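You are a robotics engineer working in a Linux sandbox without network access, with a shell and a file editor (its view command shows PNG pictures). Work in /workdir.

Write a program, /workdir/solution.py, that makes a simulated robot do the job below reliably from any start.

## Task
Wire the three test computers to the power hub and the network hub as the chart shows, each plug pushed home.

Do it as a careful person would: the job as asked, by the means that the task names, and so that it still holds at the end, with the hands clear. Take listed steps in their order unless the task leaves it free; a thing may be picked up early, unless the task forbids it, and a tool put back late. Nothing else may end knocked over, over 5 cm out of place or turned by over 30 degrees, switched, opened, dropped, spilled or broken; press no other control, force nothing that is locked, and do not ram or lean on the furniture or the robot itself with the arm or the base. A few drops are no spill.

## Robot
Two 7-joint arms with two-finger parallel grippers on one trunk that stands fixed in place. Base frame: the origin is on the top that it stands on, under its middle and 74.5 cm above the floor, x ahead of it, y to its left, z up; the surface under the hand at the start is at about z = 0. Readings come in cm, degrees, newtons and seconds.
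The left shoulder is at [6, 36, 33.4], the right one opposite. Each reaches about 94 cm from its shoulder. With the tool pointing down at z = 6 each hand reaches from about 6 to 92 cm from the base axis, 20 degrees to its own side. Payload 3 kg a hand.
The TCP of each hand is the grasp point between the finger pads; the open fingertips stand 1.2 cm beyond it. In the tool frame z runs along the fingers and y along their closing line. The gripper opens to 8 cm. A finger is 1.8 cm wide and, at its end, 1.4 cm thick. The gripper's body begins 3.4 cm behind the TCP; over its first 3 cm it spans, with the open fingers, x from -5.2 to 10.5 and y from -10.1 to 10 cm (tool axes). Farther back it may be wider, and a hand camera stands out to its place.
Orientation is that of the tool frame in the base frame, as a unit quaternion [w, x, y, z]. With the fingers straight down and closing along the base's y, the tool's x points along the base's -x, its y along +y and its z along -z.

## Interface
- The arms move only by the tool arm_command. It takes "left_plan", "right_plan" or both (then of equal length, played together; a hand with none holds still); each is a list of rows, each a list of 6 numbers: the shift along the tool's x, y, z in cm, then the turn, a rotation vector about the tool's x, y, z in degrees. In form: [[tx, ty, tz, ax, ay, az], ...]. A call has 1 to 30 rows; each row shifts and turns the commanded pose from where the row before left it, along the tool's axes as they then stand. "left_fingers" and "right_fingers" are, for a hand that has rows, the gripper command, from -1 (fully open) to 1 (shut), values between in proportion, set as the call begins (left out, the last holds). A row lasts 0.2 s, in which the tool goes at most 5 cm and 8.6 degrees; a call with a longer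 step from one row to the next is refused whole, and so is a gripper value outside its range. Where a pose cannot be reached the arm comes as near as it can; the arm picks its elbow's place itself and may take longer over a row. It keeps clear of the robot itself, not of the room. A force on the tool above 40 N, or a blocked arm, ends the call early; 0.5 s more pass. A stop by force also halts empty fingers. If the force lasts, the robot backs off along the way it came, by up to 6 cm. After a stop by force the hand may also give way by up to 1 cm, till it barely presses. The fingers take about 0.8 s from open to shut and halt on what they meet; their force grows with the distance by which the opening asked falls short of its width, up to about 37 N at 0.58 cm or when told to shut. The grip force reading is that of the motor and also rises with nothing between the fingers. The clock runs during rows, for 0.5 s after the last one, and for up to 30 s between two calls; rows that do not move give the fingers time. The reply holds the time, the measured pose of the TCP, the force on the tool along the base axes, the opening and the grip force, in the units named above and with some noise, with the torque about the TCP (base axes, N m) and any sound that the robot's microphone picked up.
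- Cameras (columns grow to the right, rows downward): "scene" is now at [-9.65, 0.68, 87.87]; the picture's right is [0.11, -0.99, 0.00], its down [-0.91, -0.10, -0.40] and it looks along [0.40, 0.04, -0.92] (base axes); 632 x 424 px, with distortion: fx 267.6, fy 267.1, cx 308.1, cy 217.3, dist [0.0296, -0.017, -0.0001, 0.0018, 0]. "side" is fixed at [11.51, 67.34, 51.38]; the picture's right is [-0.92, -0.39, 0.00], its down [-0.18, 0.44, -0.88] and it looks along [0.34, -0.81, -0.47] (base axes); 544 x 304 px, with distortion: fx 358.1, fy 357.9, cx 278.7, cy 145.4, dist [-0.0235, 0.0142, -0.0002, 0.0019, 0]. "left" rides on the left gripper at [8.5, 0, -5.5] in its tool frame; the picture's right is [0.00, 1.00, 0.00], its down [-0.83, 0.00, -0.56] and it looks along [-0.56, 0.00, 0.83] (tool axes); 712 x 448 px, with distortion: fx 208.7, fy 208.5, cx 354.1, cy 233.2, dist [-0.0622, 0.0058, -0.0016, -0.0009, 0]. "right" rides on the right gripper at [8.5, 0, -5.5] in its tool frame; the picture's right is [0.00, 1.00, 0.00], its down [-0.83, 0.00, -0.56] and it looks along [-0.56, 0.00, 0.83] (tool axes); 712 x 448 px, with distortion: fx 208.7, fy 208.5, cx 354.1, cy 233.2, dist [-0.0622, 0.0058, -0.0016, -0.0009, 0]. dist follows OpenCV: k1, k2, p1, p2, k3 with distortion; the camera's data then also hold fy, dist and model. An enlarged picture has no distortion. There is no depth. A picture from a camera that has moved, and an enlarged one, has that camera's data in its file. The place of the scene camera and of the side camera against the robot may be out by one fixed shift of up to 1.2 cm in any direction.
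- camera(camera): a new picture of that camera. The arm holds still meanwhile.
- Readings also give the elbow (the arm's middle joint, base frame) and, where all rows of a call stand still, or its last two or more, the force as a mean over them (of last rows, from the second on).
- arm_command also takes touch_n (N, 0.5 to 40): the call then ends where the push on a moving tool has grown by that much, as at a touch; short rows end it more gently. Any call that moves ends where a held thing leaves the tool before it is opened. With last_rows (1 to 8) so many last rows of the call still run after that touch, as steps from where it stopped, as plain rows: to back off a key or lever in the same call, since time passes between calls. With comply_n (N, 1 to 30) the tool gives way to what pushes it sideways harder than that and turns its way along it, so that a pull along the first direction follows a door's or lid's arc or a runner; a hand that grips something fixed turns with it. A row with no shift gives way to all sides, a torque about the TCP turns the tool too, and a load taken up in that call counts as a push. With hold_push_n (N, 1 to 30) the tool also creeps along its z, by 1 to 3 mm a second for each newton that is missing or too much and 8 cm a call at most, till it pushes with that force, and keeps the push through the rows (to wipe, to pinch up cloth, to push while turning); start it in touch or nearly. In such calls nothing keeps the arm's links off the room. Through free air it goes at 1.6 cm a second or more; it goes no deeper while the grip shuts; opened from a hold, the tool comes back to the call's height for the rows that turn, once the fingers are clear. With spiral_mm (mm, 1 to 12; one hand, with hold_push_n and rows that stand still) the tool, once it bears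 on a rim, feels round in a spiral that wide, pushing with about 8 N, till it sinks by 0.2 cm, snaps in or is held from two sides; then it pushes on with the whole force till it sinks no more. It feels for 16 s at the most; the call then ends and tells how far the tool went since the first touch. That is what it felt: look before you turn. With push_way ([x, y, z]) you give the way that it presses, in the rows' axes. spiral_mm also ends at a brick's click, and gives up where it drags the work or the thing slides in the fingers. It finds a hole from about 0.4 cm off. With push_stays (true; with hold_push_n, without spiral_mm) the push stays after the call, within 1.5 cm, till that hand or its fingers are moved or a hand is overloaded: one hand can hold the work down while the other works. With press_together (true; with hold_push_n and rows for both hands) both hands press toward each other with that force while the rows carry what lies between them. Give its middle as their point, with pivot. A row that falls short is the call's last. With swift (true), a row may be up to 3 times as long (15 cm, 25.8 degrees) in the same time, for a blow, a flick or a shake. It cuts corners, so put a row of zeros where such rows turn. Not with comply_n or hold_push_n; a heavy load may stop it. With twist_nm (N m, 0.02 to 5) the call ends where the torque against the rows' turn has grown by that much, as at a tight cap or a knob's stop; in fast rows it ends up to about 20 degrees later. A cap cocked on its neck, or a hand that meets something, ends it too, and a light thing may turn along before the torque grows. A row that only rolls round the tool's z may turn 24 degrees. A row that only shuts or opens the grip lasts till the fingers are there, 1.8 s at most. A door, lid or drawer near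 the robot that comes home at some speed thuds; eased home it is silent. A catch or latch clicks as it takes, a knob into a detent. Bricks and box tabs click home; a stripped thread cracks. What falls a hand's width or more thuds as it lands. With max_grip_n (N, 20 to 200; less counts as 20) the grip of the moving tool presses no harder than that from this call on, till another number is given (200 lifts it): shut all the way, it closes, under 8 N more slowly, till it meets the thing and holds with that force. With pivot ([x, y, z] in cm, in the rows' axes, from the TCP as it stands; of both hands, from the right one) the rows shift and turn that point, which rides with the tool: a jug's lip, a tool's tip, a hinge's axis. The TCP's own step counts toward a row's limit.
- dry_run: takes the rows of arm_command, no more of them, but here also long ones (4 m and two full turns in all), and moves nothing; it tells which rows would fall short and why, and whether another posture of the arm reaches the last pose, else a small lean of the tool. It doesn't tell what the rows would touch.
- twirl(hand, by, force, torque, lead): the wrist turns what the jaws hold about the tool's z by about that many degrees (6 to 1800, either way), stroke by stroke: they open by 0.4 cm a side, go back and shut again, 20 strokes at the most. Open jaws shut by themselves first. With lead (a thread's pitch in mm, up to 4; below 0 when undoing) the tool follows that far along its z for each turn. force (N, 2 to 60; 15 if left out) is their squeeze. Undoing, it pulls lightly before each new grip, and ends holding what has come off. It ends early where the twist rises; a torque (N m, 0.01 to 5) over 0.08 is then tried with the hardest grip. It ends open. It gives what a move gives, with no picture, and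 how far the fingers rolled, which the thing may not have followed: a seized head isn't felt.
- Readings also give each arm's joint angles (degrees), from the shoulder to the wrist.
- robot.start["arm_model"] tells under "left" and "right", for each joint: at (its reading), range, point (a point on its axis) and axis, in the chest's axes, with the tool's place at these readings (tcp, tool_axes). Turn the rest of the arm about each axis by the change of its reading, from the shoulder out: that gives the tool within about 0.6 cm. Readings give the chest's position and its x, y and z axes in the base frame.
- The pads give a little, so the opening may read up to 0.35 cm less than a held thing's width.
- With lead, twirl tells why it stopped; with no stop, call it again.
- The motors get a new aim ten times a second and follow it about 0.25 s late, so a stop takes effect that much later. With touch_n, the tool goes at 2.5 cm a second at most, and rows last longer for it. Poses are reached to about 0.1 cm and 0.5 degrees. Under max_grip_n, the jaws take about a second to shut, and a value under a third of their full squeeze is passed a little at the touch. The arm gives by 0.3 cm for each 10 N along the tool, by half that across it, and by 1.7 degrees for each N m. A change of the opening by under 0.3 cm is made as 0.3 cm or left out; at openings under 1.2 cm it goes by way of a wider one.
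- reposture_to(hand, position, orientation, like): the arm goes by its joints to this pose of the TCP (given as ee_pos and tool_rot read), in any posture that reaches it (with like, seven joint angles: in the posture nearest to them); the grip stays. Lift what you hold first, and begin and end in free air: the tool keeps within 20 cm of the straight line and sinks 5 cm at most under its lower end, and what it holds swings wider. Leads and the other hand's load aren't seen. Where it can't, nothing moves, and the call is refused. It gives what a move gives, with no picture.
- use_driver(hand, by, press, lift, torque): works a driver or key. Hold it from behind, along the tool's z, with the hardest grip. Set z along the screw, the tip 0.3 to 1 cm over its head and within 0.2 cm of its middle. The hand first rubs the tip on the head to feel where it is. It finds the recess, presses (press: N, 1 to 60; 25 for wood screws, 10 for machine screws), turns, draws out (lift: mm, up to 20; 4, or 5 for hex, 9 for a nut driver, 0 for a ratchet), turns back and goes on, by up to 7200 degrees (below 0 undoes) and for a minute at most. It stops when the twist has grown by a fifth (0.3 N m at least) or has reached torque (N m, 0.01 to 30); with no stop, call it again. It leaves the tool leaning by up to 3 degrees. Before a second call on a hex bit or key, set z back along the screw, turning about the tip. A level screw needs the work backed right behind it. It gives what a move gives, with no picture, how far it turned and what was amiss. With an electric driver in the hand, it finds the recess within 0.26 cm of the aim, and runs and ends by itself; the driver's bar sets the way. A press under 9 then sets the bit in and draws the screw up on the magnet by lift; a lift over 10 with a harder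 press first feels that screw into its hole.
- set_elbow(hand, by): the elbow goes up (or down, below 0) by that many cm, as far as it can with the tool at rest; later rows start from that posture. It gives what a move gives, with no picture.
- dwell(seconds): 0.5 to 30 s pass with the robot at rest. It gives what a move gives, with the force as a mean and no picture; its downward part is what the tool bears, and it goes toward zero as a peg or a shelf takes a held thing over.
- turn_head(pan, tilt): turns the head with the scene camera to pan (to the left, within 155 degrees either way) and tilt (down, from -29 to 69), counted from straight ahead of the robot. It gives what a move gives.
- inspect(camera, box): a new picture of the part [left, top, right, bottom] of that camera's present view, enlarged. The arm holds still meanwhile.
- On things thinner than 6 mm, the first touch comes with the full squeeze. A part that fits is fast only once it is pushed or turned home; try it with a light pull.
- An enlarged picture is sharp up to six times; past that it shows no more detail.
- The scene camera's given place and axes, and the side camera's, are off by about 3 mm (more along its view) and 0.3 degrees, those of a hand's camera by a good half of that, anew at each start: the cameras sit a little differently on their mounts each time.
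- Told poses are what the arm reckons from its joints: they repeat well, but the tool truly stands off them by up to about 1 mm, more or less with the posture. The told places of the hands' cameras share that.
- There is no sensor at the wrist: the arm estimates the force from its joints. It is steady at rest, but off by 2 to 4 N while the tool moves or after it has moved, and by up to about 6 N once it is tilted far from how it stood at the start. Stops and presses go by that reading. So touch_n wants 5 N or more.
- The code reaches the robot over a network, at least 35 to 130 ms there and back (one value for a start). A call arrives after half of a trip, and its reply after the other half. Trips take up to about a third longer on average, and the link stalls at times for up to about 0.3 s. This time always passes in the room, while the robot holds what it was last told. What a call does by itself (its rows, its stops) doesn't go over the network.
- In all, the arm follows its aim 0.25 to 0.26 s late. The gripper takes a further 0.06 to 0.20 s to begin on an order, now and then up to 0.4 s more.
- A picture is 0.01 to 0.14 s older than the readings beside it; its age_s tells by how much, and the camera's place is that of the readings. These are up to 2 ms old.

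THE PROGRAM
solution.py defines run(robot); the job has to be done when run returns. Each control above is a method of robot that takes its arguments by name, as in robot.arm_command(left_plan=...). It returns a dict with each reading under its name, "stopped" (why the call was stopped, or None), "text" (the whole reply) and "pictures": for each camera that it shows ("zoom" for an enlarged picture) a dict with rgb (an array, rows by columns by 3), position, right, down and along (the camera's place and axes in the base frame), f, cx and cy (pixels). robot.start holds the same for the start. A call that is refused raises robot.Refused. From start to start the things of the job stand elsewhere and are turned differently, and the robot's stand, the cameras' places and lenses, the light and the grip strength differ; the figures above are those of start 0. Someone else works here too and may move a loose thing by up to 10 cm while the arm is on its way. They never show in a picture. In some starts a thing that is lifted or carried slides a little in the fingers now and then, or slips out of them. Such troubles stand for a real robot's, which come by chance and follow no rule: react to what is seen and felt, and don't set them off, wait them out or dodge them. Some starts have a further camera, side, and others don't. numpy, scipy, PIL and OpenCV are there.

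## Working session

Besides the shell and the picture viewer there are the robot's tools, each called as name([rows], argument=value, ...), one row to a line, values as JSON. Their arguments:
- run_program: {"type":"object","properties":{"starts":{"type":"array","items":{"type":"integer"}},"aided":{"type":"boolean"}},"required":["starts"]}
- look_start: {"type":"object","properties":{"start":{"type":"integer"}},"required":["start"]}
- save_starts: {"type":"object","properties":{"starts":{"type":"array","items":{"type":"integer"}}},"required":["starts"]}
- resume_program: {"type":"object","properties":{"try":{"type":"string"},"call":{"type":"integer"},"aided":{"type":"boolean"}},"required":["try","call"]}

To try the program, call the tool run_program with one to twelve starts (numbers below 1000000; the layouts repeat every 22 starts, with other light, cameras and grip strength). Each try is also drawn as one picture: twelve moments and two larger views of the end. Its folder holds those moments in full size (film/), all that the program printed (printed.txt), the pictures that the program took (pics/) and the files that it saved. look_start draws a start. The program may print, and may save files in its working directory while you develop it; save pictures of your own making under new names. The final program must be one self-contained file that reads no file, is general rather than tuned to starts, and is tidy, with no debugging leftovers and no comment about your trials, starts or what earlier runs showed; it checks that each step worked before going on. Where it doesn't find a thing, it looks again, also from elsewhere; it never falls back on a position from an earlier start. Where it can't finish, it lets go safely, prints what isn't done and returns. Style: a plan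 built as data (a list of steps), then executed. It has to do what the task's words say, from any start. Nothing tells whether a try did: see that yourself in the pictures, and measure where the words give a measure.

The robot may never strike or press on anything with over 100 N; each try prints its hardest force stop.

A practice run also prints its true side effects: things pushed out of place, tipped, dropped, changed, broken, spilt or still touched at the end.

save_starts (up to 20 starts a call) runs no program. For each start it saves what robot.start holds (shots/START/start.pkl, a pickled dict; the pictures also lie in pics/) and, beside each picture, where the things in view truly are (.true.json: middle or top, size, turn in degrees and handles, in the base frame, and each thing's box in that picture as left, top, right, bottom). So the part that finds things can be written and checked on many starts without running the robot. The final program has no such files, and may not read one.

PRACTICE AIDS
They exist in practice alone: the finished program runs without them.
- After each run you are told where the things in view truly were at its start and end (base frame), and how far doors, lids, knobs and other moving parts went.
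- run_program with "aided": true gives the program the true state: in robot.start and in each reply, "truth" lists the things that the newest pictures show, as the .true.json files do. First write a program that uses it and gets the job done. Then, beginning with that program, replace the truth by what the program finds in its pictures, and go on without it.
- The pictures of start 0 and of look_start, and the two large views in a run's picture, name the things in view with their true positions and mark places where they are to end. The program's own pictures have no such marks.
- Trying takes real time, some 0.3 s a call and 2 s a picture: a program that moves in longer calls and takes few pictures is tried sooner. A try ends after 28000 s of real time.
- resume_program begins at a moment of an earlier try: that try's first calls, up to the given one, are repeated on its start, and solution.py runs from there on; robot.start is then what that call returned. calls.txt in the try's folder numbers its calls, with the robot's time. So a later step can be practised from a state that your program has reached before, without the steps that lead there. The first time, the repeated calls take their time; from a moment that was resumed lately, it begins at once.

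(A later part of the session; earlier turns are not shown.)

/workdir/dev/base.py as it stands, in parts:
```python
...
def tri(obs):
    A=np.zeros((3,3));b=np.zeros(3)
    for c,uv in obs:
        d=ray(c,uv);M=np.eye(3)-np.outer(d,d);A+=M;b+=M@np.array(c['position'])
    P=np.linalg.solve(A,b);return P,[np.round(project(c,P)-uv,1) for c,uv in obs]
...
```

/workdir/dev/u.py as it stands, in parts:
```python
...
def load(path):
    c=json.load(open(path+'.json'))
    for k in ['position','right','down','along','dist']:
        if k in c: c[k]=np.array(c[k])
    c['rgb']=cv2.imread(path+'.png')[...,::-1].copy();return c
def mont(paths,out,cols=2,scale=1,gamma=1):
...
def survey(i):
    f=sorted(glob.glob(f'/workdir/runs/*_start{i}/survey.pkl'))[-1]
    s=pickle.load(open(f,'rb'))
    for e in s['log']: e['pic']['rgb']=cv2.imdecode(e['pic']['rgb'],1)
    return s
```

View /workdir/tmp/a.png

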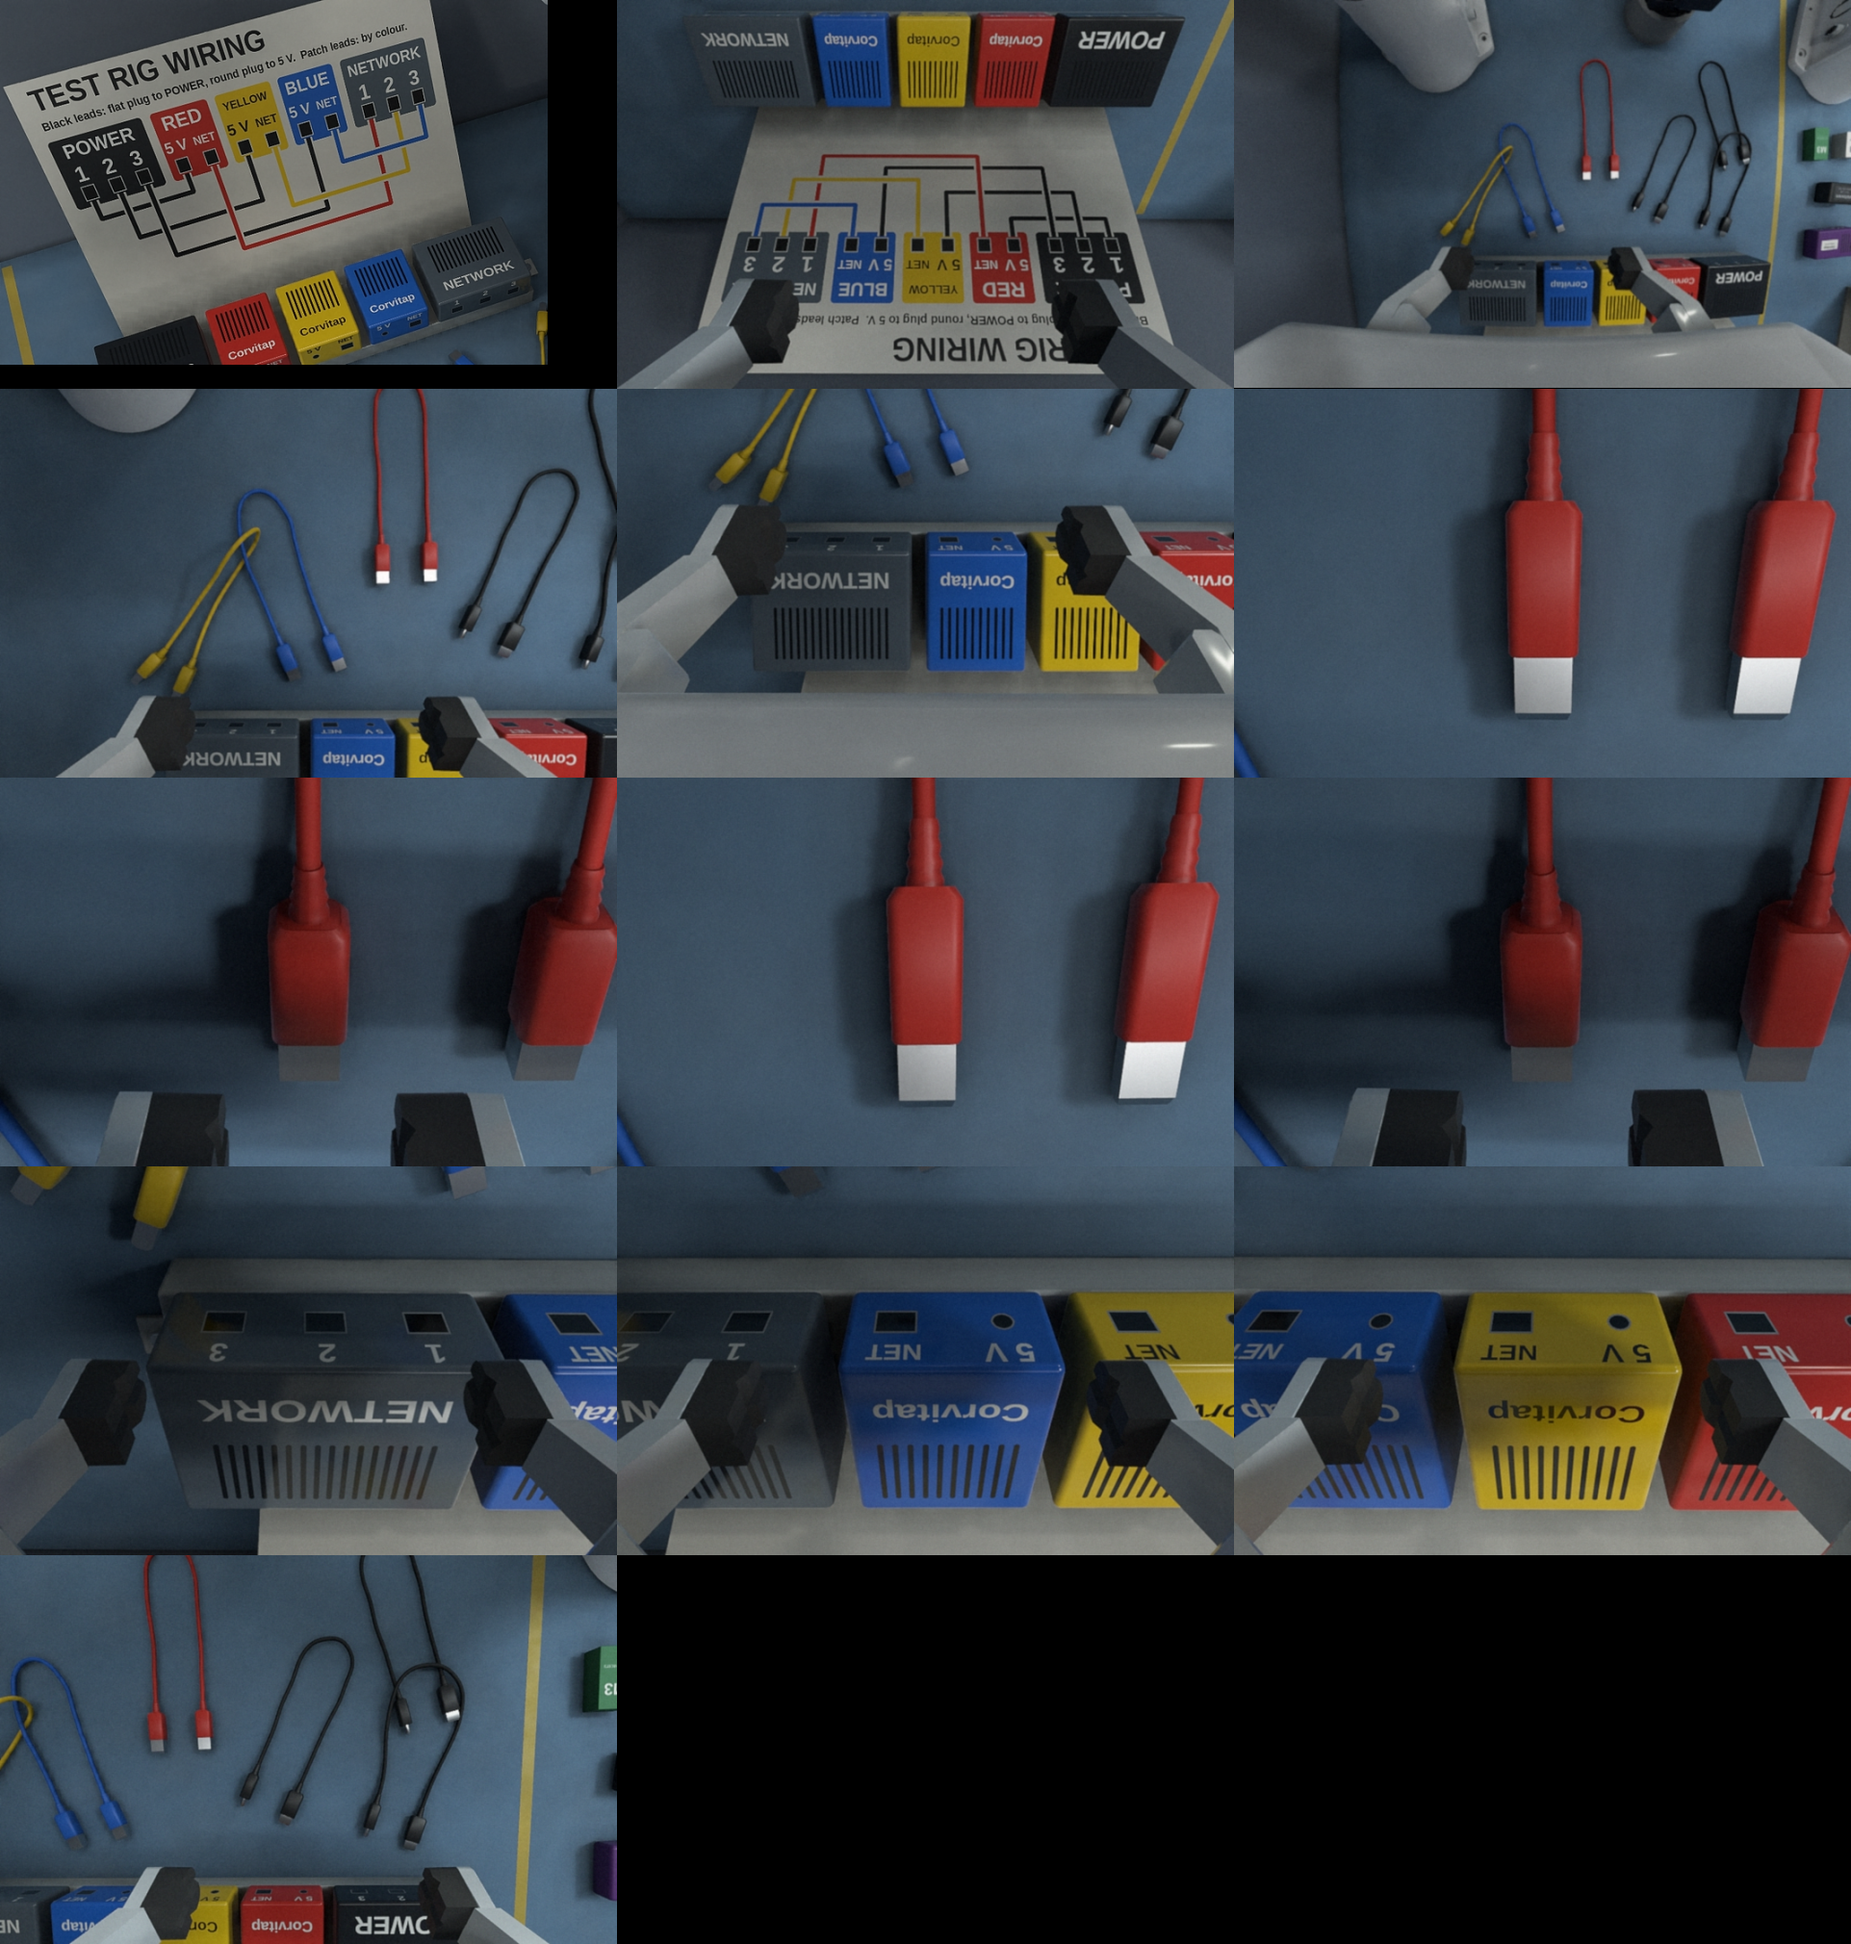

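```bash
cd /workdir; python3 - <<'E'
import sys,glob;sys.path.insert(0,'dev')
from u import *
np.set_printoptions(precision=3,suppress=True)
P='runs/006_start0/pics/'
p=np.array([35.97,-10.07,12.01]);R=Rot.from_rotvec([0.11,0,-0.11],degrees=True).as_matrix()@D
def intool(n,w,s):
    c=load(P+n+'_zoom')
    c['position']=R.T@(c['position']-p)-[0,s*w/2,0]
    for k in('right','down','along'):c[k]=R.T@c[k]
    return c
a,b,c=intool('045',8.01,1),intool('049',4,1),intool('057',0,1)
print(c['position'],c['right'],c['down'],c['along'])
for name,pts in dict(padtip=[(323,41),(341,42),(428,70)],padcorner=[(414,201),(394,206),(437,209)],metaltip=[(388,43),(403,43),(476,70)],metalc=[(482,203),(463,208),(495,211)],far=[(333,327),(340,334),(415,318)]).items():
    print(name,tri(list(zip((a,b,c),pts))))
a,b,c=intool('046',8.01,-1),intool('050',4,-1),intool('057',0,-1)
for name,pts in dict(padtip=[(350,41),(330,42),(256,70)],padcorner=[(256,203),(275,207),(243,209)],metaltip=[(294,41),(276,42),(208,70)],metalc=[(194,204),(207,208),(188,211)],far=[(340,329),(334,335),(269,318)]).items():
    print(name,tri(list(zip((a,b,c),pts))))
im=cv2.imread(P+'053_zoom.png')[40:340,60:640];cv2.imwrite('tmp/a.png',cv2.resize(((im/255.)**.6*255).astype(np.uint8),None,fx=2.5,fy=2.5,interpolation=cv2.INTER_CUBIC))
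E
```

```text
[ 8.48   0.024 -5.53 ] [ 0.001  1.    -0.   ] [-0.827  0.    -0.562] [-0.562  0.001  0.827]
padtip (array([0.95 , 0.704, 0.981]), [array([2. , 0.1]), array([-3.6,  0.3]), array([ 1.4, -0.4])])
padcorner (array([ 1.091,  0.683, -0.62 ]), [array([2.7, 0.5]), array([-4.6, -0.5]), array([ 1.7, -0. ])])
metaltip (array([1.096, 1.15 , 0.845]), [array([ 2.3, -0.9]), array([-4.2,  0.3]), array([1.6, 0.5])])
metalc (array([ 1.098,  1.162, -0.641]), [array([2.9, 0.6]), array([-4.9, -0.4]), array([ 1.7, -0.2])])
far (array([-0.572,  0.554, -0.637]), [array([2.6, 0.3]), array([-4.6, -0.5]), array([1.7, 0.2])])
padtip (array([ 0.999, -0.999,  0.94 ]), [array([-3.6,  0.1]), array([6.1, 0.4]), array([-2.3, -0.4])])
padcorner (array([ 1.096, -0.961, -0.627]), [array([-3.5, -0.1]), array([ 5.9, -0.2]), array([-2.2,  0.3])])
metaltip (array([ 1.001, -1.456,  0.937]), [array([-2.6,  0.1]), array([4.4, 0.4]), array([-1.6, -0.4])])
metalc (array([ 1.076, -1.427, -0.625]), [array([-5.3,  0.3]), array([8.6, 0.2]), array([-3.1, -0.4])])
far (array([-0.525, -0.826, -0.663]), [array([-3. , -0.1]), array([ 5.2, -0.2]), array([-2. ,  0.2])])
```

View /workdir/tmp/a.png

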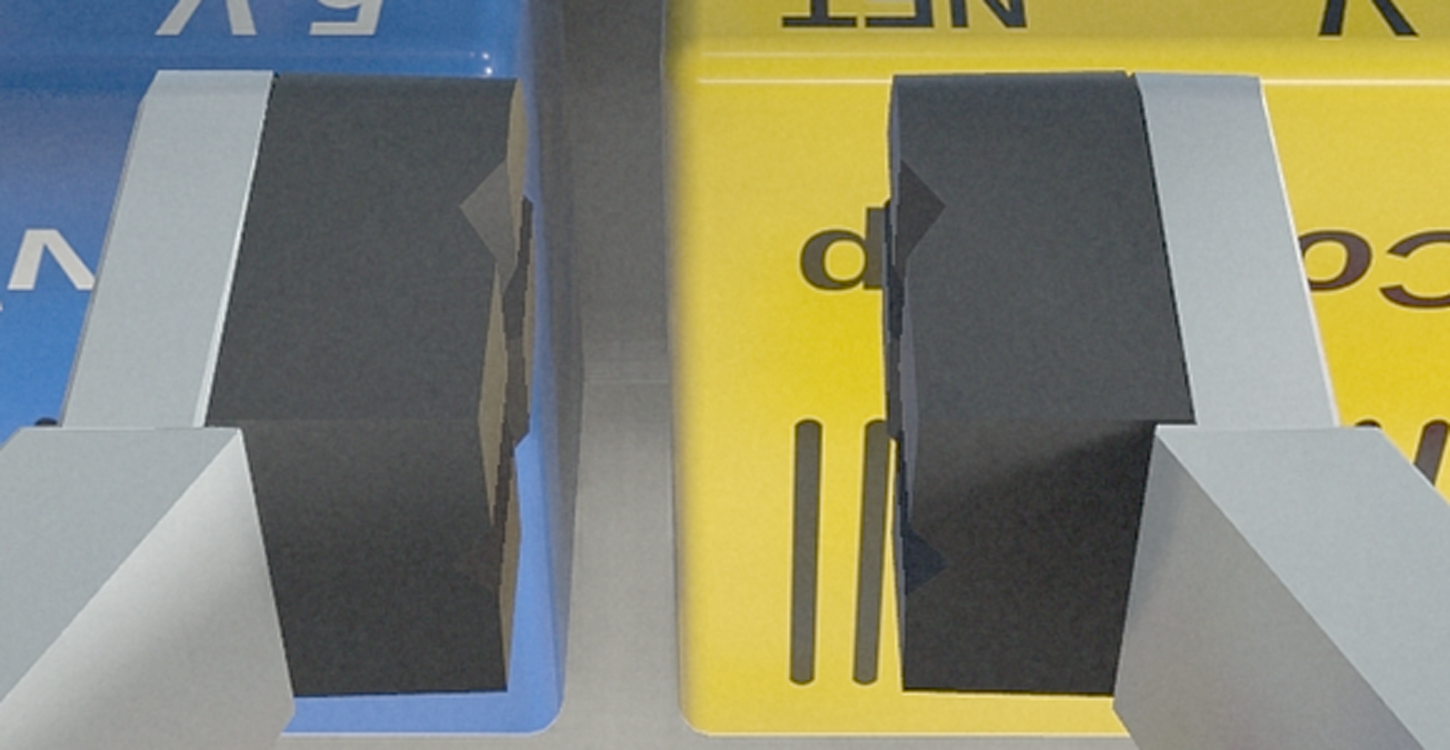

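```bash
cd /workdir; mkdir -p dev/parts; cat > dev/parts/10_geom.py <<'E'
"""Wires the three test computers to the power hub and the network hub as the chart shows.

Lengths are in cm, angles in degrees and forces in N, in the base frame unless said otherwise.
"""
import itertools
from collections import namedtuple

import cv2
import numpy as np
from scipy import ndimage, optimize
from scipy.spatial.transform import Rotation

UP = np.array([0.0, 0.0, 1.0])
TOOL_DOWN = np.diag([-1.0, 1.0, -1.0])


# ------------------------------------------------------------------ geometry

def turn(yaw=0.0, pitch=0.0, roll=0.0):
    """Axes (forward, left, up) of a thing headed at yaw, nose up by pitch, rolled about its length."""
    return Rotation.from_euler("ZYX", [yaw, -pitch, roll], degrees=True).as_matrix()


def tool_axes(yaw=0.0, pitch=0.0, roll=0.0):
    """Axes of a tool that points down with its camera behind; pitch swings the fingers forward."""
    return turn(yaw, 0.0, roll) @ turn(0.0, pitch) @ TOOL_DOWN


def heading(yaw):
    return turn(yaw)[:, 0]


def yaw_of(vector):
    return float(np.degrees(np.arctan2(vector[1], vector[0])))


def wrap(angle):
    return (angle + 180.0) % 360.0 - 180.0


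def unit(vectors):
    return vectors / (np.linalg.norm(vectors, axis=-1, keepdims=True) + 1e-12)


def at_height(point, z):
    return np.array([point[0], point[1], z])


def smoothstep(value, low, high):
    return np.clip((value - low) / (high - low), 0.0, 1.0)


# ------------------------------------------------------------------ pictures

def sample(image, uv):
    """Values of an image at an array of pixel positions."""
    flat = np.asarray(uv, np.float32).reshape(-1, 2)
    padded = np.zeros((-(-len(flat) // 1024) * 1024, 2), np.float32)
    padded[:len(flat)] = flat
    values = cv2.remap(image, padded.reshape(-1, 1024, 2), None, cv2.INTER_LINEAR,
                       borderMode=cv2.BORDER_REPLICATE)
    values = values.reshape(len(padded), *image.shape[2:])[:len(flat)]
    return values.reshape(*np.shape(uv)[:-1], *image.shape[2:])


class View:
    """A picture together with the place and the lens of its camera."""

    def __init__(self, picture, shift=(0.0, 0.0, 0.0)):
        self.rgb = np.asarray(picture["rgb"], np.float32)
        self.eye = np.asarray(picture["position"], float) + shift
        self.axes = np.array([picture["right"], picture["down"], picture["along"]], float)
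        self.focal = np.array([picture["f"], picture.get("fy", picture["f"])], float)
        self.centre = np.array([picture["cx"], picture["cy"]], float)
        self.dist = np.asarray(picture.get("dist", np.zeros(5)), float)
        self.size = np.array(self.rgb.shape[1::-1])

    def project(self, points):
        local = (np.asarray(points, float) - self.eye) @ self.axes.T
        xy = local[..., :2] / np.maximum(local[..., 2:], 1e-3)
        if self.dist.any():
            k1, k2, p1, p2, k3 = self.dist
            x, y = xy[..., 0], xy[..., 1]
            r2 = np.minimum(x * x + y * y, 9.0)
            radial = 1 + r2 * (k1 + r2 * (k2 + r2 * k3))
            xy = np.stack([x * radial + 2 * p1 * x * y + p2 * (r2 + 2 * x * x),
                           y * radial + p1 * (r2 + 2 * y * y) + 2 * p2 * x * y], -1)
        return xy * self.focal + self.centre

    def rays(self, uv):
        """Directions of the pixels of an enlarged picture, which has no distortion."""
        xy = (np.asarray(uv, float) - self.centre) / self.focal
        return unit(xy @ self.axes[:2] + self.axes[2])

    def holds(self, uv, margin=0):
        return ((uv >= margin) & (uv <= self.size - 1 - margin)).all(-1)

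    def pixels_per_cm(self, point):
        return self.focal[0] / ((np.asarray(point) - self.eye) @ self.axes[2])

    def grey(self, blur=0.8):
        return cv2.GaussianBlur(self.rgb.mean(-1), (0, 0), blur)


def find_steps(image, uv, normals, reach):
    """Where along each normal the image rises most steeply: (offset in pixels, steepness)."""
    steps = np.arange(-np.ceil(reach) - 1, np.ceil(reach) + 1.25, 0.5)
    tangents = normals[:, ::-1] * [1, -1]
    lines = uv[:, None] + steps[:, None] * normals[:, None]
    profile = sum(sample(image, lines + k * tangents[:, None]) for k in (-1.5, 0.0, 1.5)) / 3
    slope = profile[:, 2:] - profile[:, :-2]
    nearness = 1 - 0.4 * (steps[2:-2] / (reach + 1)) ** 2
    best = 1 + np.argmax(slope[:, 1:-1] * nearness, 1)
    before, peak, after = (slope[np.arange(len(uv)), best + k] for k in (-1, 0, 1))
    fine = np.clip(0.5 * (before - after) / np.minimum(before - 2 * peak + after, -1e-6), -1, 1)
    return steps[1:-1][best] + 0.5 * fine, peak


Edges = namedtuple("Edges", "view image points normals")


def fit_edges(outline, place, start, spread, reaches, least):
    """Moves a model until its edges lie on those of the pictures.

    outline(params) lists Edges: points in the model's own frame, and picture normals along which
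    the image rises there. place(params, points) puts such points into the base frame. spread is
    how far each parameter may be from start, reaches are the search widths (cm) round by round,
    and least is the faintest step that counts. Returns the parameters and the share of the edge
    points that were found where the model has them.
    """
    params, share = np.array(start, float), 0.0
    for reach in reaches:
        found, total = [], 0
        for view, image, points, normals in outline(params):
            placed = place(params, points)
            uv = view.project(placed)
            inside = view.holds(uv, 3)
            if not inside.any():
                continue
            scale = view.pixels_per_cm(placed.mean(0))
            offset, steep = find_steps(image, uv[inside], normals[inside], max(reach * scale, 2.0))
            keep = steep > least
            normals = normals[inside][keep]
            found.append((view, points[inside][keep], normals, uv[inside][keep] + offset[keep, None] * normals, scale))
            total += inside.sum()
        if sum(len(item[1]) for item in found) < 8:
            return params, 0.0

        def misses(values):
            return np.concatenate([((view.project(place(values, points)) - goal) * normals).sum(1) / scale
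                                   for view, points, normals, goal, scale in found])

        tolerance = max(reach / 4, 0.012)
        for _ in range(5):
            miss = misses(params)
            nudges = np.diag(np.asarray(spread) * 1e-3)
            slope = np.stack([(misses(params + nudge) - miss) / 1e-3 for nudge in nudges], 1)
            weight = 1 / (1 + (miss / tolerance) ** 2) ** 2 / (3 * tolerance) ** 2
            step = np.linalg.solve(slope.T @ (slope * weight[:, None]) + np.eye(len(params)),
                                   -slope.T @ (weight * miss) - (params - start) / spread)
            params = params + step * spread
        share = float((np.abs(misses(params)) < 0.03).sum() / total)
    return params, share


def segment(a, b, count):
    """Points spread along a line, with its direction at each."""
    a, b = np.asarray(a, float), np.asarray(b, float)
    return a + np.linspace(0, 1, count)[:, None] * (b - a), np.tile(unit(b - a), (count, 1))


def picture_normals(view, points, tangents, toward):
    """Picture normals of edges in space, each pointing to the side where `toward` leads."""
    uv = view.project(points)
    normals = unit(view.project(points + 0.01 * tangents) - uv)[:, ::-1] * [1, -1]
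    return normals * np.sign(((view.project(points + 0.01 * toward) - uv) * normals).sum(1))[:, None]

E
cat > dev/t.py <<'E'
import sys,glob,pickle,json
sys.path.insert(0,'/workdir/dev')
from u import load,mont,survey
for _f in sorted(glob.glob('/workdir/dev/parts/*.py')): exec(compile(open(_f).read(),_f,'exec'))
np.set_printoptions(precision=3,suppress=True,linewidth=170)
def bgr(v,g=0.7): return np.ascontiguousarray(((np.clip(v.rgb if hasattr(v,'rgb') else v,0,255)[...,::-1]/255.)**g*255).astype(np.uint8))
def dots(im,uv,col=(0,255,0),r=1):
    for p in np.reshape(uv,(-1,2)): cv2.circle(im,(int(p[0]*16),int(p[1]*16)),r*12,col,-1,cv2.LINE_AA,4)
    return im
E
cat > tmp/f1.py <<'E'
import sys;sys.path.insert(0,'dev')
from t import *
P='runs/006_start0/pics/'
p=np.array([35.97,-10.07,12.01]);R=Rotation.from_rotvec([0.11,0,-0.11],degrees=True).as_matrix()@TOOL_DOWN
def intool(n,w,s):
    c=load(P+n+'_zoom')
    c['position']=R.T@(c['position']-p)-[0,s*w/2,0]
    for k in('right','down','along'):c[k]=R.T@c[k]
    return c
from base import tri
a,b=intool('045',8.01,1),intool('049',4,1);c=intool('053',1.5,1)
def q(x,y): return (60+x/2.5,40+y/2.5)
for name,pts in dict(padtip=[(323,41),(341,42),q(1134,74)],padcorner=[(414,201),(394,206),q(1194,423)],shank=[(399,202),(378,207),q(1156,425)],metaltip=[(388,43),(403,43),q(1259,77)],metalc=[(482,203),(463,208),q(1338,428)],far=[(334,327),(341,334),q(1114,695)],farin=[(234,324),(240,330),q(903,691)]).items():
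    print(name,tri(list(zip((a,b,c),pts))))
a,b,c=intool('046',8.01,-1),intool('050',4,-1),intool('053',1.5,-1)
for name,pts in dict(padtip=[(350,41),(330,42),q(275,72)],padcorner=[(256,203),(275,207),q(205,426)],shank=[(270,205),(291,210),q(241,429)],metaltip=[(294,41),(276,42),q(158,71)],metalc=[(194,204),(207,208),q(62,428)],far=[(340,329),(334,335),q(294,696)],farin=[(442,326),(435,332),q(507,691)]).items():
    print(name,tri(list(zip((a,b,c),pts))))
E
python3 tmp/f1.py
```

```text
padtip (array([0.746, 0.812, 1.159]), [array([-0.2, -0. ]), array([0.5, 0.2]), array([-0.3, -0.1])])
padcorner (array([ 0.881,  0.794, -0.481]), [array([-0.1,  0.6]), array([ 0.4, -0.4]), array([-0.3, -0.2])])
shank (array([ 0.916,  0.659, -0.512]), [array([0.1, 0.6]), array([-0.2, -0.4]), array([ 0. , -0.1])])
metaltip (array([0.884, 1.274, 1.024]), [array([-0.1, -0.6]), array([0.1, 0.6]), array([-0.1, -0. ])])
metalc (array([ 0.897,  1.282, -0.509]), [array([0.2, 0.7]), array([-0.2, -0.3]), array([-0. , -0.4])])
far (array([-0.811,  0.663, -0.508]), [array([0.2, 0.3]), array([-0.5, -0.5]), array([0.2, 0.2])])
farin (array([-0.856, -0.138, -0.46 ]), [array([-0. ,  0.4]), array([0.2, 0.5]), array([-0.1, -0.8])])
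padtip (array([ 0.784, -1.122,  1.13 ]), [array([-0.8, -0.4]), array([ 2. , -0.1]), array([-0.9,  0.4])])
padcorner (array([ 0.871, -1.089, -0.482]), [array([-0.4,  0.4]), array([0.7, 0.3]), array([-0.2, -0.6])])
shank (array([ 0.904, -0.955, -0.521]), [array([-0.4,  0.5]), array([ 0.7, -0.6]), array([-0.2,  0. ])])
metaltip (array([ 0.824, -1.57 ,  1.097]), [array([-0.3, -0.5]), array([ 0.9, -0.2]), array([-0.4,  0.7])])
metalc (array([ 0.789, -1.608, -0.436]), [array([-1.1,  0.4]), array([2.3, 0.3]), array([-1. , -0.5])])
far (array([-0.799, -0.951, -0.516]), [array([-0.2,  0.1]), array([ 0.4, -0. ]), array([-0.1, -0. ])])
farin (array([-0.859, -0.153, -0.461]), [array([-0.4,  0.3]), array([0.8, 0.2]), array([-0.3, -0.4])])
```

```bash
cd /workdir; cat > dev/parts/20_fingers.py <<'E'

# ------------------------------------------------------------------ the fingers, to calibrate a hand camera

def camera_shift(view, tcp, axes, opening):
    """How far a hand camera sits from its told place (tool axes), from a picture of the open fingers."""
    grey = np.sqrt(view.grey())
    seams = []
    for side in (-1, 1):
        rear, top = side * (opening / 2 + 0.95), side * (opening / 2 + 0.807)
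        for a, b in (([0.87, rear, -0.4], [0.87, rear, 0.85]), ([0.8, top, -0.51], [-0.7, top, -0.51])):
            points, tangents = segment(a, b, 20)
            normals = picture_normals(view, tcp + points @ axes.T, tangents @ axes.T, side * axes[:, 1])
            seams.append(Edges(view, grey, points, normals))

    def place(shift, points):
        return tcp + (points - shift) @ axes.T

    points, normals = (np.concatenate([getattr(s, part) for s in seams]) for part in ("points", "normals"))
    tries = np.array(list(itertools.product(np.arange(-0.56, 0.6, 0.08), repeat=3)))
    uv = view.project(place(tries[:, None], points))
    rise = sample(grey, uv + 2.5 * normals) - sample(grey, uv - 2.5 * normals)
    start = tries[np.argmax(np.clip(rise, -1, 1.5).sum(1))]
    shift, share = fit_edges(lambda _: seams, place, start, [1, 1, 1], (0.12, 0.06, 0.04), 0.08)
    return shift if share > 0.7 else None

E
cat > dev/parts/30_rig.py <<'E'

# ------------------------------------------------------------------ the rig

COLOURS = ("red", "yellow", "blue")
SOCKET_Z, BOX_TOP, BOX_DEPTH, RIG_HALF = 4.1, 6.2, 7.0, 24.5
COMPUTER_Y = {"red": 8.0, "yellow": 0.0, "blue": -8.0}
Socket = namedtuple("Socket", "name kind y")
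SOCKETS = {socket.name: socket for socket in (
    [Socket(f"POWER {k + 1}", "flat", 21.6 - 3.4 * k) for k in range(3)]
    + [Socket(f"{colour} {label}", kind, COMPUTER_Y[colour] + y)
       for colour in COLOURS for label, kind, y in (("5 V", "round", 1.8), ("NET", "patch", -1.8))]
    + [Socket(f"NETWORK {k + 1}", "patch", -14.8 - 3.4 * k) for k in range(3)])}
MOUTHS = {"flat": (0.645, 0.27), "round": (0.32, 0.32), "patch": (0.63, 0.45)}


def on_rig(rig, points):
    """Base-frame places of points given from the middle of the row of sockets; rig is x, y, z, yaw."""
    return rig[:3] + np.asarray(points, float) @ turn(rig[3]).T


def in_rig(rig, points):
    return (np.asarray(points, float) - rig[:3]) @ turn(rig[3])


def socket_place(rig, socket):
    return on_rig(rig, [0.0, socket.y, 0.0])


def rim(socket):
    """Points on the inner edge of a socket's pale rim, with their tangents and outward directions."""
    half_y, half_z = MOUTHS[socket.kind]
    if socket.kind == "round":
        angle = np.radians(np.arange(0, 360, 15))
        outward = np.stack([0 * angle, np.cos(angle), np.sin(angle)], 1)
        points = half_y * outward
    else:
        sides = [(segment([0, -0.85 * half_y, s * half_z], [0, 0.85 * half_y, s * half_z], 7)[0], [0, 0, s])
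                 for s in (-1, 1)]
        sides += [(segment([0, s * half_y, -0.7 * half_z], [0, s * half_y, 0.7 * half_z], 5)[0], [0, s, 0])
                  for s in (-1, 1)]
        points = np.concatenate([side for side, _ in sides])
        outward = np.concatenate([np.tile(way, (len(side), 1)) for side, way in sides]).astype(float)
    return points + [0, socket.y, 0], np.cross([1.0, 0.0, 0.0], outward), outward


def rim_edges(view, rig, sockets):
    points, tangents, outward = (np.concatenate(part) for part in zip(*map(rim, sockets)))
    axes = turn(rig[3])
    normals = picture_normals(view, on_rig(rig, points), tangents @ axes.T, outward @ axes.T)
    return Edges(view, np.sqrt(view.grey(0.7)), points, normals)


def search_rims(view, rig, sockets, span):
    """The rig shifted on the bench, by up to span, to where its rims match the picture best."""
    edges = rim_edges(view, rig, sockets)
    steps = np.arange(-span, span + 0.01, 0.05)
    shifts = np.array([[x, y, 0.0] for x in steps for y in steps])
    uv = view.project(on_rig(rig, edges.points)[None] + shifts[:, None])
    gap = 0.04 * view.pixels_per_cm(rig[:3]) * edges.normals
    rise = (sample(edges.image, uv + gap) - sample(edges.image, uv - 2 * gap)) * view.holds(uv, 2)
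    return rig + np.append(shifts[np.argmax(np.clip(rise, -1.0, 1.0).sum(1))], 0.0)


def fit_rims(views, rig, sockets, spread):
    """The rig's pose refined on the rims of the given sockets, and how well they fit."""
    edges = [rim_edges(view, rig, sockets) for view in views]
    return fit_edges(lambda _: edges, on_rig, rig, spread, (0.15, 0.08, 0.05), 0.06)

E
cat > tmp/f2.py <<'E'
import sys;sys.path.insert(0,'dev')
from t import *
ims=[]
for i in (0,5,12):
    s=survey(i)
    for h in('right','left'):
        L=[e for e in s['log'] if e['hand']==h]
        e=[e for e in L if e['tag']=='fing'][0]
        sh=camera_shift(View(e['pic']),*e['pose'],e['w'])
        print(i,h,'shift',sh)
        for e in L:
            if e['tag']!='rig':continue
            print('   again',camera_shift(View(e['pic']),*e['pose'],e['w']))
            v=View(e['pic'],e['pose'][1]@sh)
            so=[k for k in SOCKETS.values() if abs(k.y-e['extra'])<7]
            rig=search_rims(v,np.array([s['xf'],s['y0'],SOCKET_Z,0]),so,1.5)
            r,share=fit_rims([v],rig,so,[1,1,1,0.01])
            print('   ',e['extra'],rig,r,round(share,2))
            print('      ',[(k.name,np.round(fit_rims([v],r,[k],[1e-4,1,1,1e-4])[0]-r,3)[1:3].tolist()) for k in so])
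            if i==0: ims.append(dots(bgr(v),v.project(on_rig(r,rim_edges(v,r,so).points))))
mont(ims,'tmp/a.png',2)
E
python3 tmp/f2.py
```

```text
0 right shift [-0.024  0.158  0.006]
   again [0.019 0.137 0.051]
    -18 [40.574 -7.053  4.1    0.   ] [40.512 -7.029  4.206 -0.   ] 0.99
       [('NETWORK 1', [-0.008, 0.012]), ('NETWORK 2', [0.001, 0.001]), ('NETWORK 3', [0.025, -0.018])]
   again [ 0.014  0.181 -0.015]
    -8 [40.574 -7.053  4.1    0.   ] [40.539 -7.034  4.167 -0.   ] 0.84
       [('yellow NET', [-0.011, 0.05]), ('blue 5 V', [0.004, 0.005]), ('blue NET', [0.013, 0.004]), ('NETWORK 1', [-0.001, -0.016])]
   again [ 0.001  0.179 -0.022]
    0 [40.574 -7.003  4.1    0.   ] [40.529 -7.015  4.178 -0.   ] 0.8
       [('red NET', [-0.011, 0.056]), ('yellow 5 V', [0.006, 0.007]), ('yellow NET', [-0.003, 0.002]), ('blue 5 V', [-0.006, -0.039])]
0 left shift [-0.127  0.03  -0.105]
   again [-0.117  0.051 -0.103]
    18 [40.474 -7.003  4.1    0.   ] [40.451 -7.011  4.125 -0.   ] 0.83
       [('POWER 1', [0.0, 0.0]), ('POWER 2', [0.0, 0.001]), ('POWER 3', [-0.001, -0.003])]
   again [-0.111  0.013 -0.108]
    8 [40.474 -7.003  4.1    0.   ] [40.481 -7.008  4.101 -0.   ] 0.7
       [('POWER 3', [0.005, 0.007]), ('red 5 V', [0.011, -0.012]), ('red NET', [-0.0, 0.001]), ('yellow 5 V', [0.002, 0.003])]
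5 right shift [-0.145 -0.063 -0.088]
   again [-0.141 -0.038 -0.111]
    -18 [40.433 -7.041  4.1    0.   ] [40.449 -7.03   4.095  0.   ] 0.9
       [('NETWORK 1', [-0.001, -0.0]), ('NETWORK 2', [-0.011, 0.009]), ('NETWORK 3', [0.006, 0.001])]
   again [-0.115 -0.021 -0.126]
    -8 [40.433 -7.041  4.1    0.   ] [40.468 -7.03   4.09   0.   ] 0.93
       [('yellow NET', [0.001, 0.005]), ('blue 5 V', [0.008, -0.012]), ('blue NET', [0.005, 0.007]), ('NETWORK 1', [0.001, 0.002])]
   again [-0.138 -0.037 -0.13 ]
    0 [40.433 -7.041  4.1    0.   ] [40.45  -7.012  4.103  0.   ] 0.98
       [('red NET', [0.0, -0.001]), ('yellow 5 V', [0.002, -0.011]), ('yellow NET', [-0.003, 0.005]), ('blue 5 V', [-0.019, -0.022])]
5 left shift [ 0.103 -0.024 -0.211]
   again [ 0.119  0.008 -0.207]
    18 [40.383 -6.991  4.1    0.   ] [40.396 -6.998  4.115  0.   ] 1.0
       [('POWER 1', [-0.001, -0.003]), ('POWER 2', [-0.0, 0.001]), ('POWER 3', [0.001, -0.003])]
   again [ 0.092 -0.025 -0.241]
    8 [40.383 -6.941  4.1    0.   ] [40.4   -6.943  4.08   0.   ] 1.0
       [('POWER 3', [0.001, 0.0]), ('red 5 V', [-0.001, -0.022]), ('red NET', [-0.007, -0.023]), ('yellow 5 V', [-0.0, -0.005])]
12 right shift [-0.091 -0.144  0.307]
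   again [-0.085 -0.098  0.311]
    -18 [ 45.476 -32.047   4.1     0.   ] [ 45.48  -32.026   4.156   0.   ] 1.0
       [('NETWORK 1', [-0.001, 0.001]), ('NETWORK 2', [-0.0, -0.022]), ('NETWORK 3', [0.005, -0.022])]
   again [-0.071 -0.127  0.317]
    -8 [ 45.476 -32.047   4.1     0.   ] [ 45.501 -32.017   4.139  -0.   ] 0.95
       [('yellow NET', [-0.002, 0.001]), ('blue 5 V', [0.006, -0.026]), ('blue NET', [0.002, -0.009]), ('NETWORK 1', [0.001, -0.033])]
   again [-0.061 -0.096  0.306]
    0 [ 45.476 -32.047   4.1     0.   ] [ 45.501 -32.042   4.132  -0.   ] 0.93
       [('red NET', [0.001, 0.027]), ('yellow 5 V', [0.001, -0.015]), ('yellow NET', [0.003, 0.004]), ('blue 5 V', [-0.003, -0.041])]
12 left shift [0.115 0.095 0.177]
   again [0.075 0.159 0.138]
    18 [ 45.426 -32.097   4.1     0.   ] [ 45.402 -32.078   4.131   0.   ] 1.0
       [('POWER 1', [-0.0, -0.008]), ('POWER 2', [-0.002, 0.005]), ('POWER 3', [0.002, -0.0])]
   again [0.088 0.154 0.15 ]
    8 [ 45.426 -32.097   4.1     0.   ] [ 45.431 -32.071   4.119   0.   ] 1.0
       [('POWER 3', [-0.002, -0.005]), ('red 5 V', [0.005, -0.008]), ('red NET', [-0.005, -0.003]), ('yellow 5 V', [-0.0, 0.012])]
```

```bash
cd /workdir; cat > tmp/f3.py <<'E'
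import sys;sys.path.insert(0,'dev')
from t import *
for i in (0,5):
    s=survey(i)
    for h in('right','left'):
        for e in [e for e in s['log'] if e['hand']==h][:7]:
            v=View(e['pic']);p,R=e['pose']
            M=v.axes@R
            print(i,h,e['tag'],R.T@(v.eye-p),M[0],np.degrees(np.arctan2(-M[2,0],M[2,2])).round(2))
E
python3 tmp/f3.py
```

```text
0 right chart [ 8.493  0.004 -5.529] [-0.     1.    -0.001] 34.31
0 right over [ 8.492  0.025 -5.523] [0. 1. 0.] 34.23
0 right over2 [ 8.492  0.035 -5.522] [0.001 1.    0.001] 34.24
0 right fing [ 8.497  0.035 -5.531] [0.001 1.    0.001] 34.26
0 right top [ 8.478  0.024 -5.548] [ 0.001  1.    -0.001] 34.33
0 right pre [ 8.48   0.008 -5.525] [ 0.     1.    -0.002] 34.28
0 right top [ 8.475  0.092 -5.52 ] [-0.     1.    -0.002] 34.29
0 left over [ 8.554  0.051 -5.476] [-0.     1.    -0.002] 34.3
0 left over2 [ 8.554  0.051 -5.476] [-0.     1.    -0.001] 34.31
0 left fing [ 8.546  0.061 -5.481] [-0.     1.    -0.001] 34.33
0 left top [ 8.514  0.029 -5.513] [ 0.001  1.    -0.003] 34.17
0 left pre [ 8.554  0.039 -5.517] [-0.001  1.    -0.003] 34.21
0 left top [ 8.52   0.039 -5.514] [0. 1. 0.] 34.2
0 left pre [ 8.523  0.047 -5.523] [ 0.001  1.    -0.001] 34.22
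5 right chart [ 8.52  0.01 -5.5 ] [0.001 1.    0.001] 34.21
5 right over [ 8.541  0.058 -5.528] [0.001 1.    0.002] 34.26
5 right over2 [ 8.541  0.058 -5.528] [0.001 1.    0.002] 34.25
5 right fing [ 8.541  0.058 -5.528] [0.001 1.    0.002] 34.25
5 right top [ 8.548  0.016 -5.505] [-0.  1. -0.] 34.26
5 right pre [ 8.517  0.013 -5.503] [-0.     1.     0.001] 34.23
5 right top [ 8.522  0.003 -5.496] [-0.  1.  0.] 34.24
5 left over [ 8.54  -0.009 -5.516] [-0.  1.  0.] 34.21
5 left over2 [ 8.531  0.001 -5.521] [-0.     1.     0.001] 34.21
5 left fing [ 8.531  0.011 -5.521] [-0.     1.     0.001] 34.22
5 left top [ 8.534  0.014 -5.521] [ 0.     1.    -0.002] 34.22
5 left pre [ 8.544 -0.02  -5.496] [-0.     1.     0.001] 34.3
5 left top [ 8.534 -0.012 -5.505] [0.001 1.    0.001] 34.21
5 left pre [ 8.546 -0.006 -5.512] [ 0.     1.    -0.001] 34.22
```

```bash
cd /workdir; cat > tmp/f4.py <<'E'
import sys;sys.path.insert(0,'dev')
from t import *
ims=[]
seen=set()
for i in (0,5,12):
    s=survey(i)
    for h in('right','left'):
        L=[e for e in s['log'] if e['hand']==h]
        e=[e for e in L if e['tag']=='fing'][0]
        sh=camera_shift(View(e['pic']),*e['pose'],e['w'])
        for e in L:
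            if e['tag']!='top':continue
            t=e['extra'];k=t['name'].split()[-2] if 'patch' in t['name'] else t['name'].split()[0]
            if sum(1 for q in seen if q[0]==k)>=2: continue
            seen.add((k,i,h,tuple(t['centre'])))
            v=View(e['pic'],e['pose'][1]@sh)
            a,b=np.meshgrid(np.arange(-3,3,1/120),np.arange(-1.2,1.2,1/120))
            R=turn(t['yaw']+90);z=t['size'][1]*0.75
            P=at_height(t['centre'],z)+a[...,None]*R[:,0]-b[...,None]*R[:,1]
            im=bgr(sample(v.rgb,v.project(P)),0.6)
            for x in np.arange(-3,3,.5):
                cv2.line(im,(int((x+3)*120),0),(int((x+3)*120),288 if x==int(x) and 0 else 15),(0,255,255))
            for y in np.arange(-1,1.1,.5): cv2.line(im,(0,int((y+1.2)*120)),(15,int((y+1.2)*120)),(0,255,255))
            print(t['name'],t['size'],(v.eye-t['centre'])@R)
            ims.append(im)
mont(ims,'tmp/a.png',2)
E
python3 tmp/f4.py
```

```text
red patch plug [1.4, 1.2, 4.9] [-1.486  0.197 14.943]
red patch plug [1.4, 1.2, 4.9] [-1.351  0.211 14.873]
flat power plug [1.6, 0.9, 4.5] [-1.397  0.125 15.185]
round power plug [1.1, 1.1, 4.6] [-1.383  0.023 14.855]
red patch plug [1.4, 1.2, 4.9] [-1.426 -0.087 14.988]
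flat power plug [1.6, 0.9, 4.5] [-1.61  -0.087 15.241]
round power plug [1.1, 1.1, 4.6] [-1.522  0.141 14.824]
```

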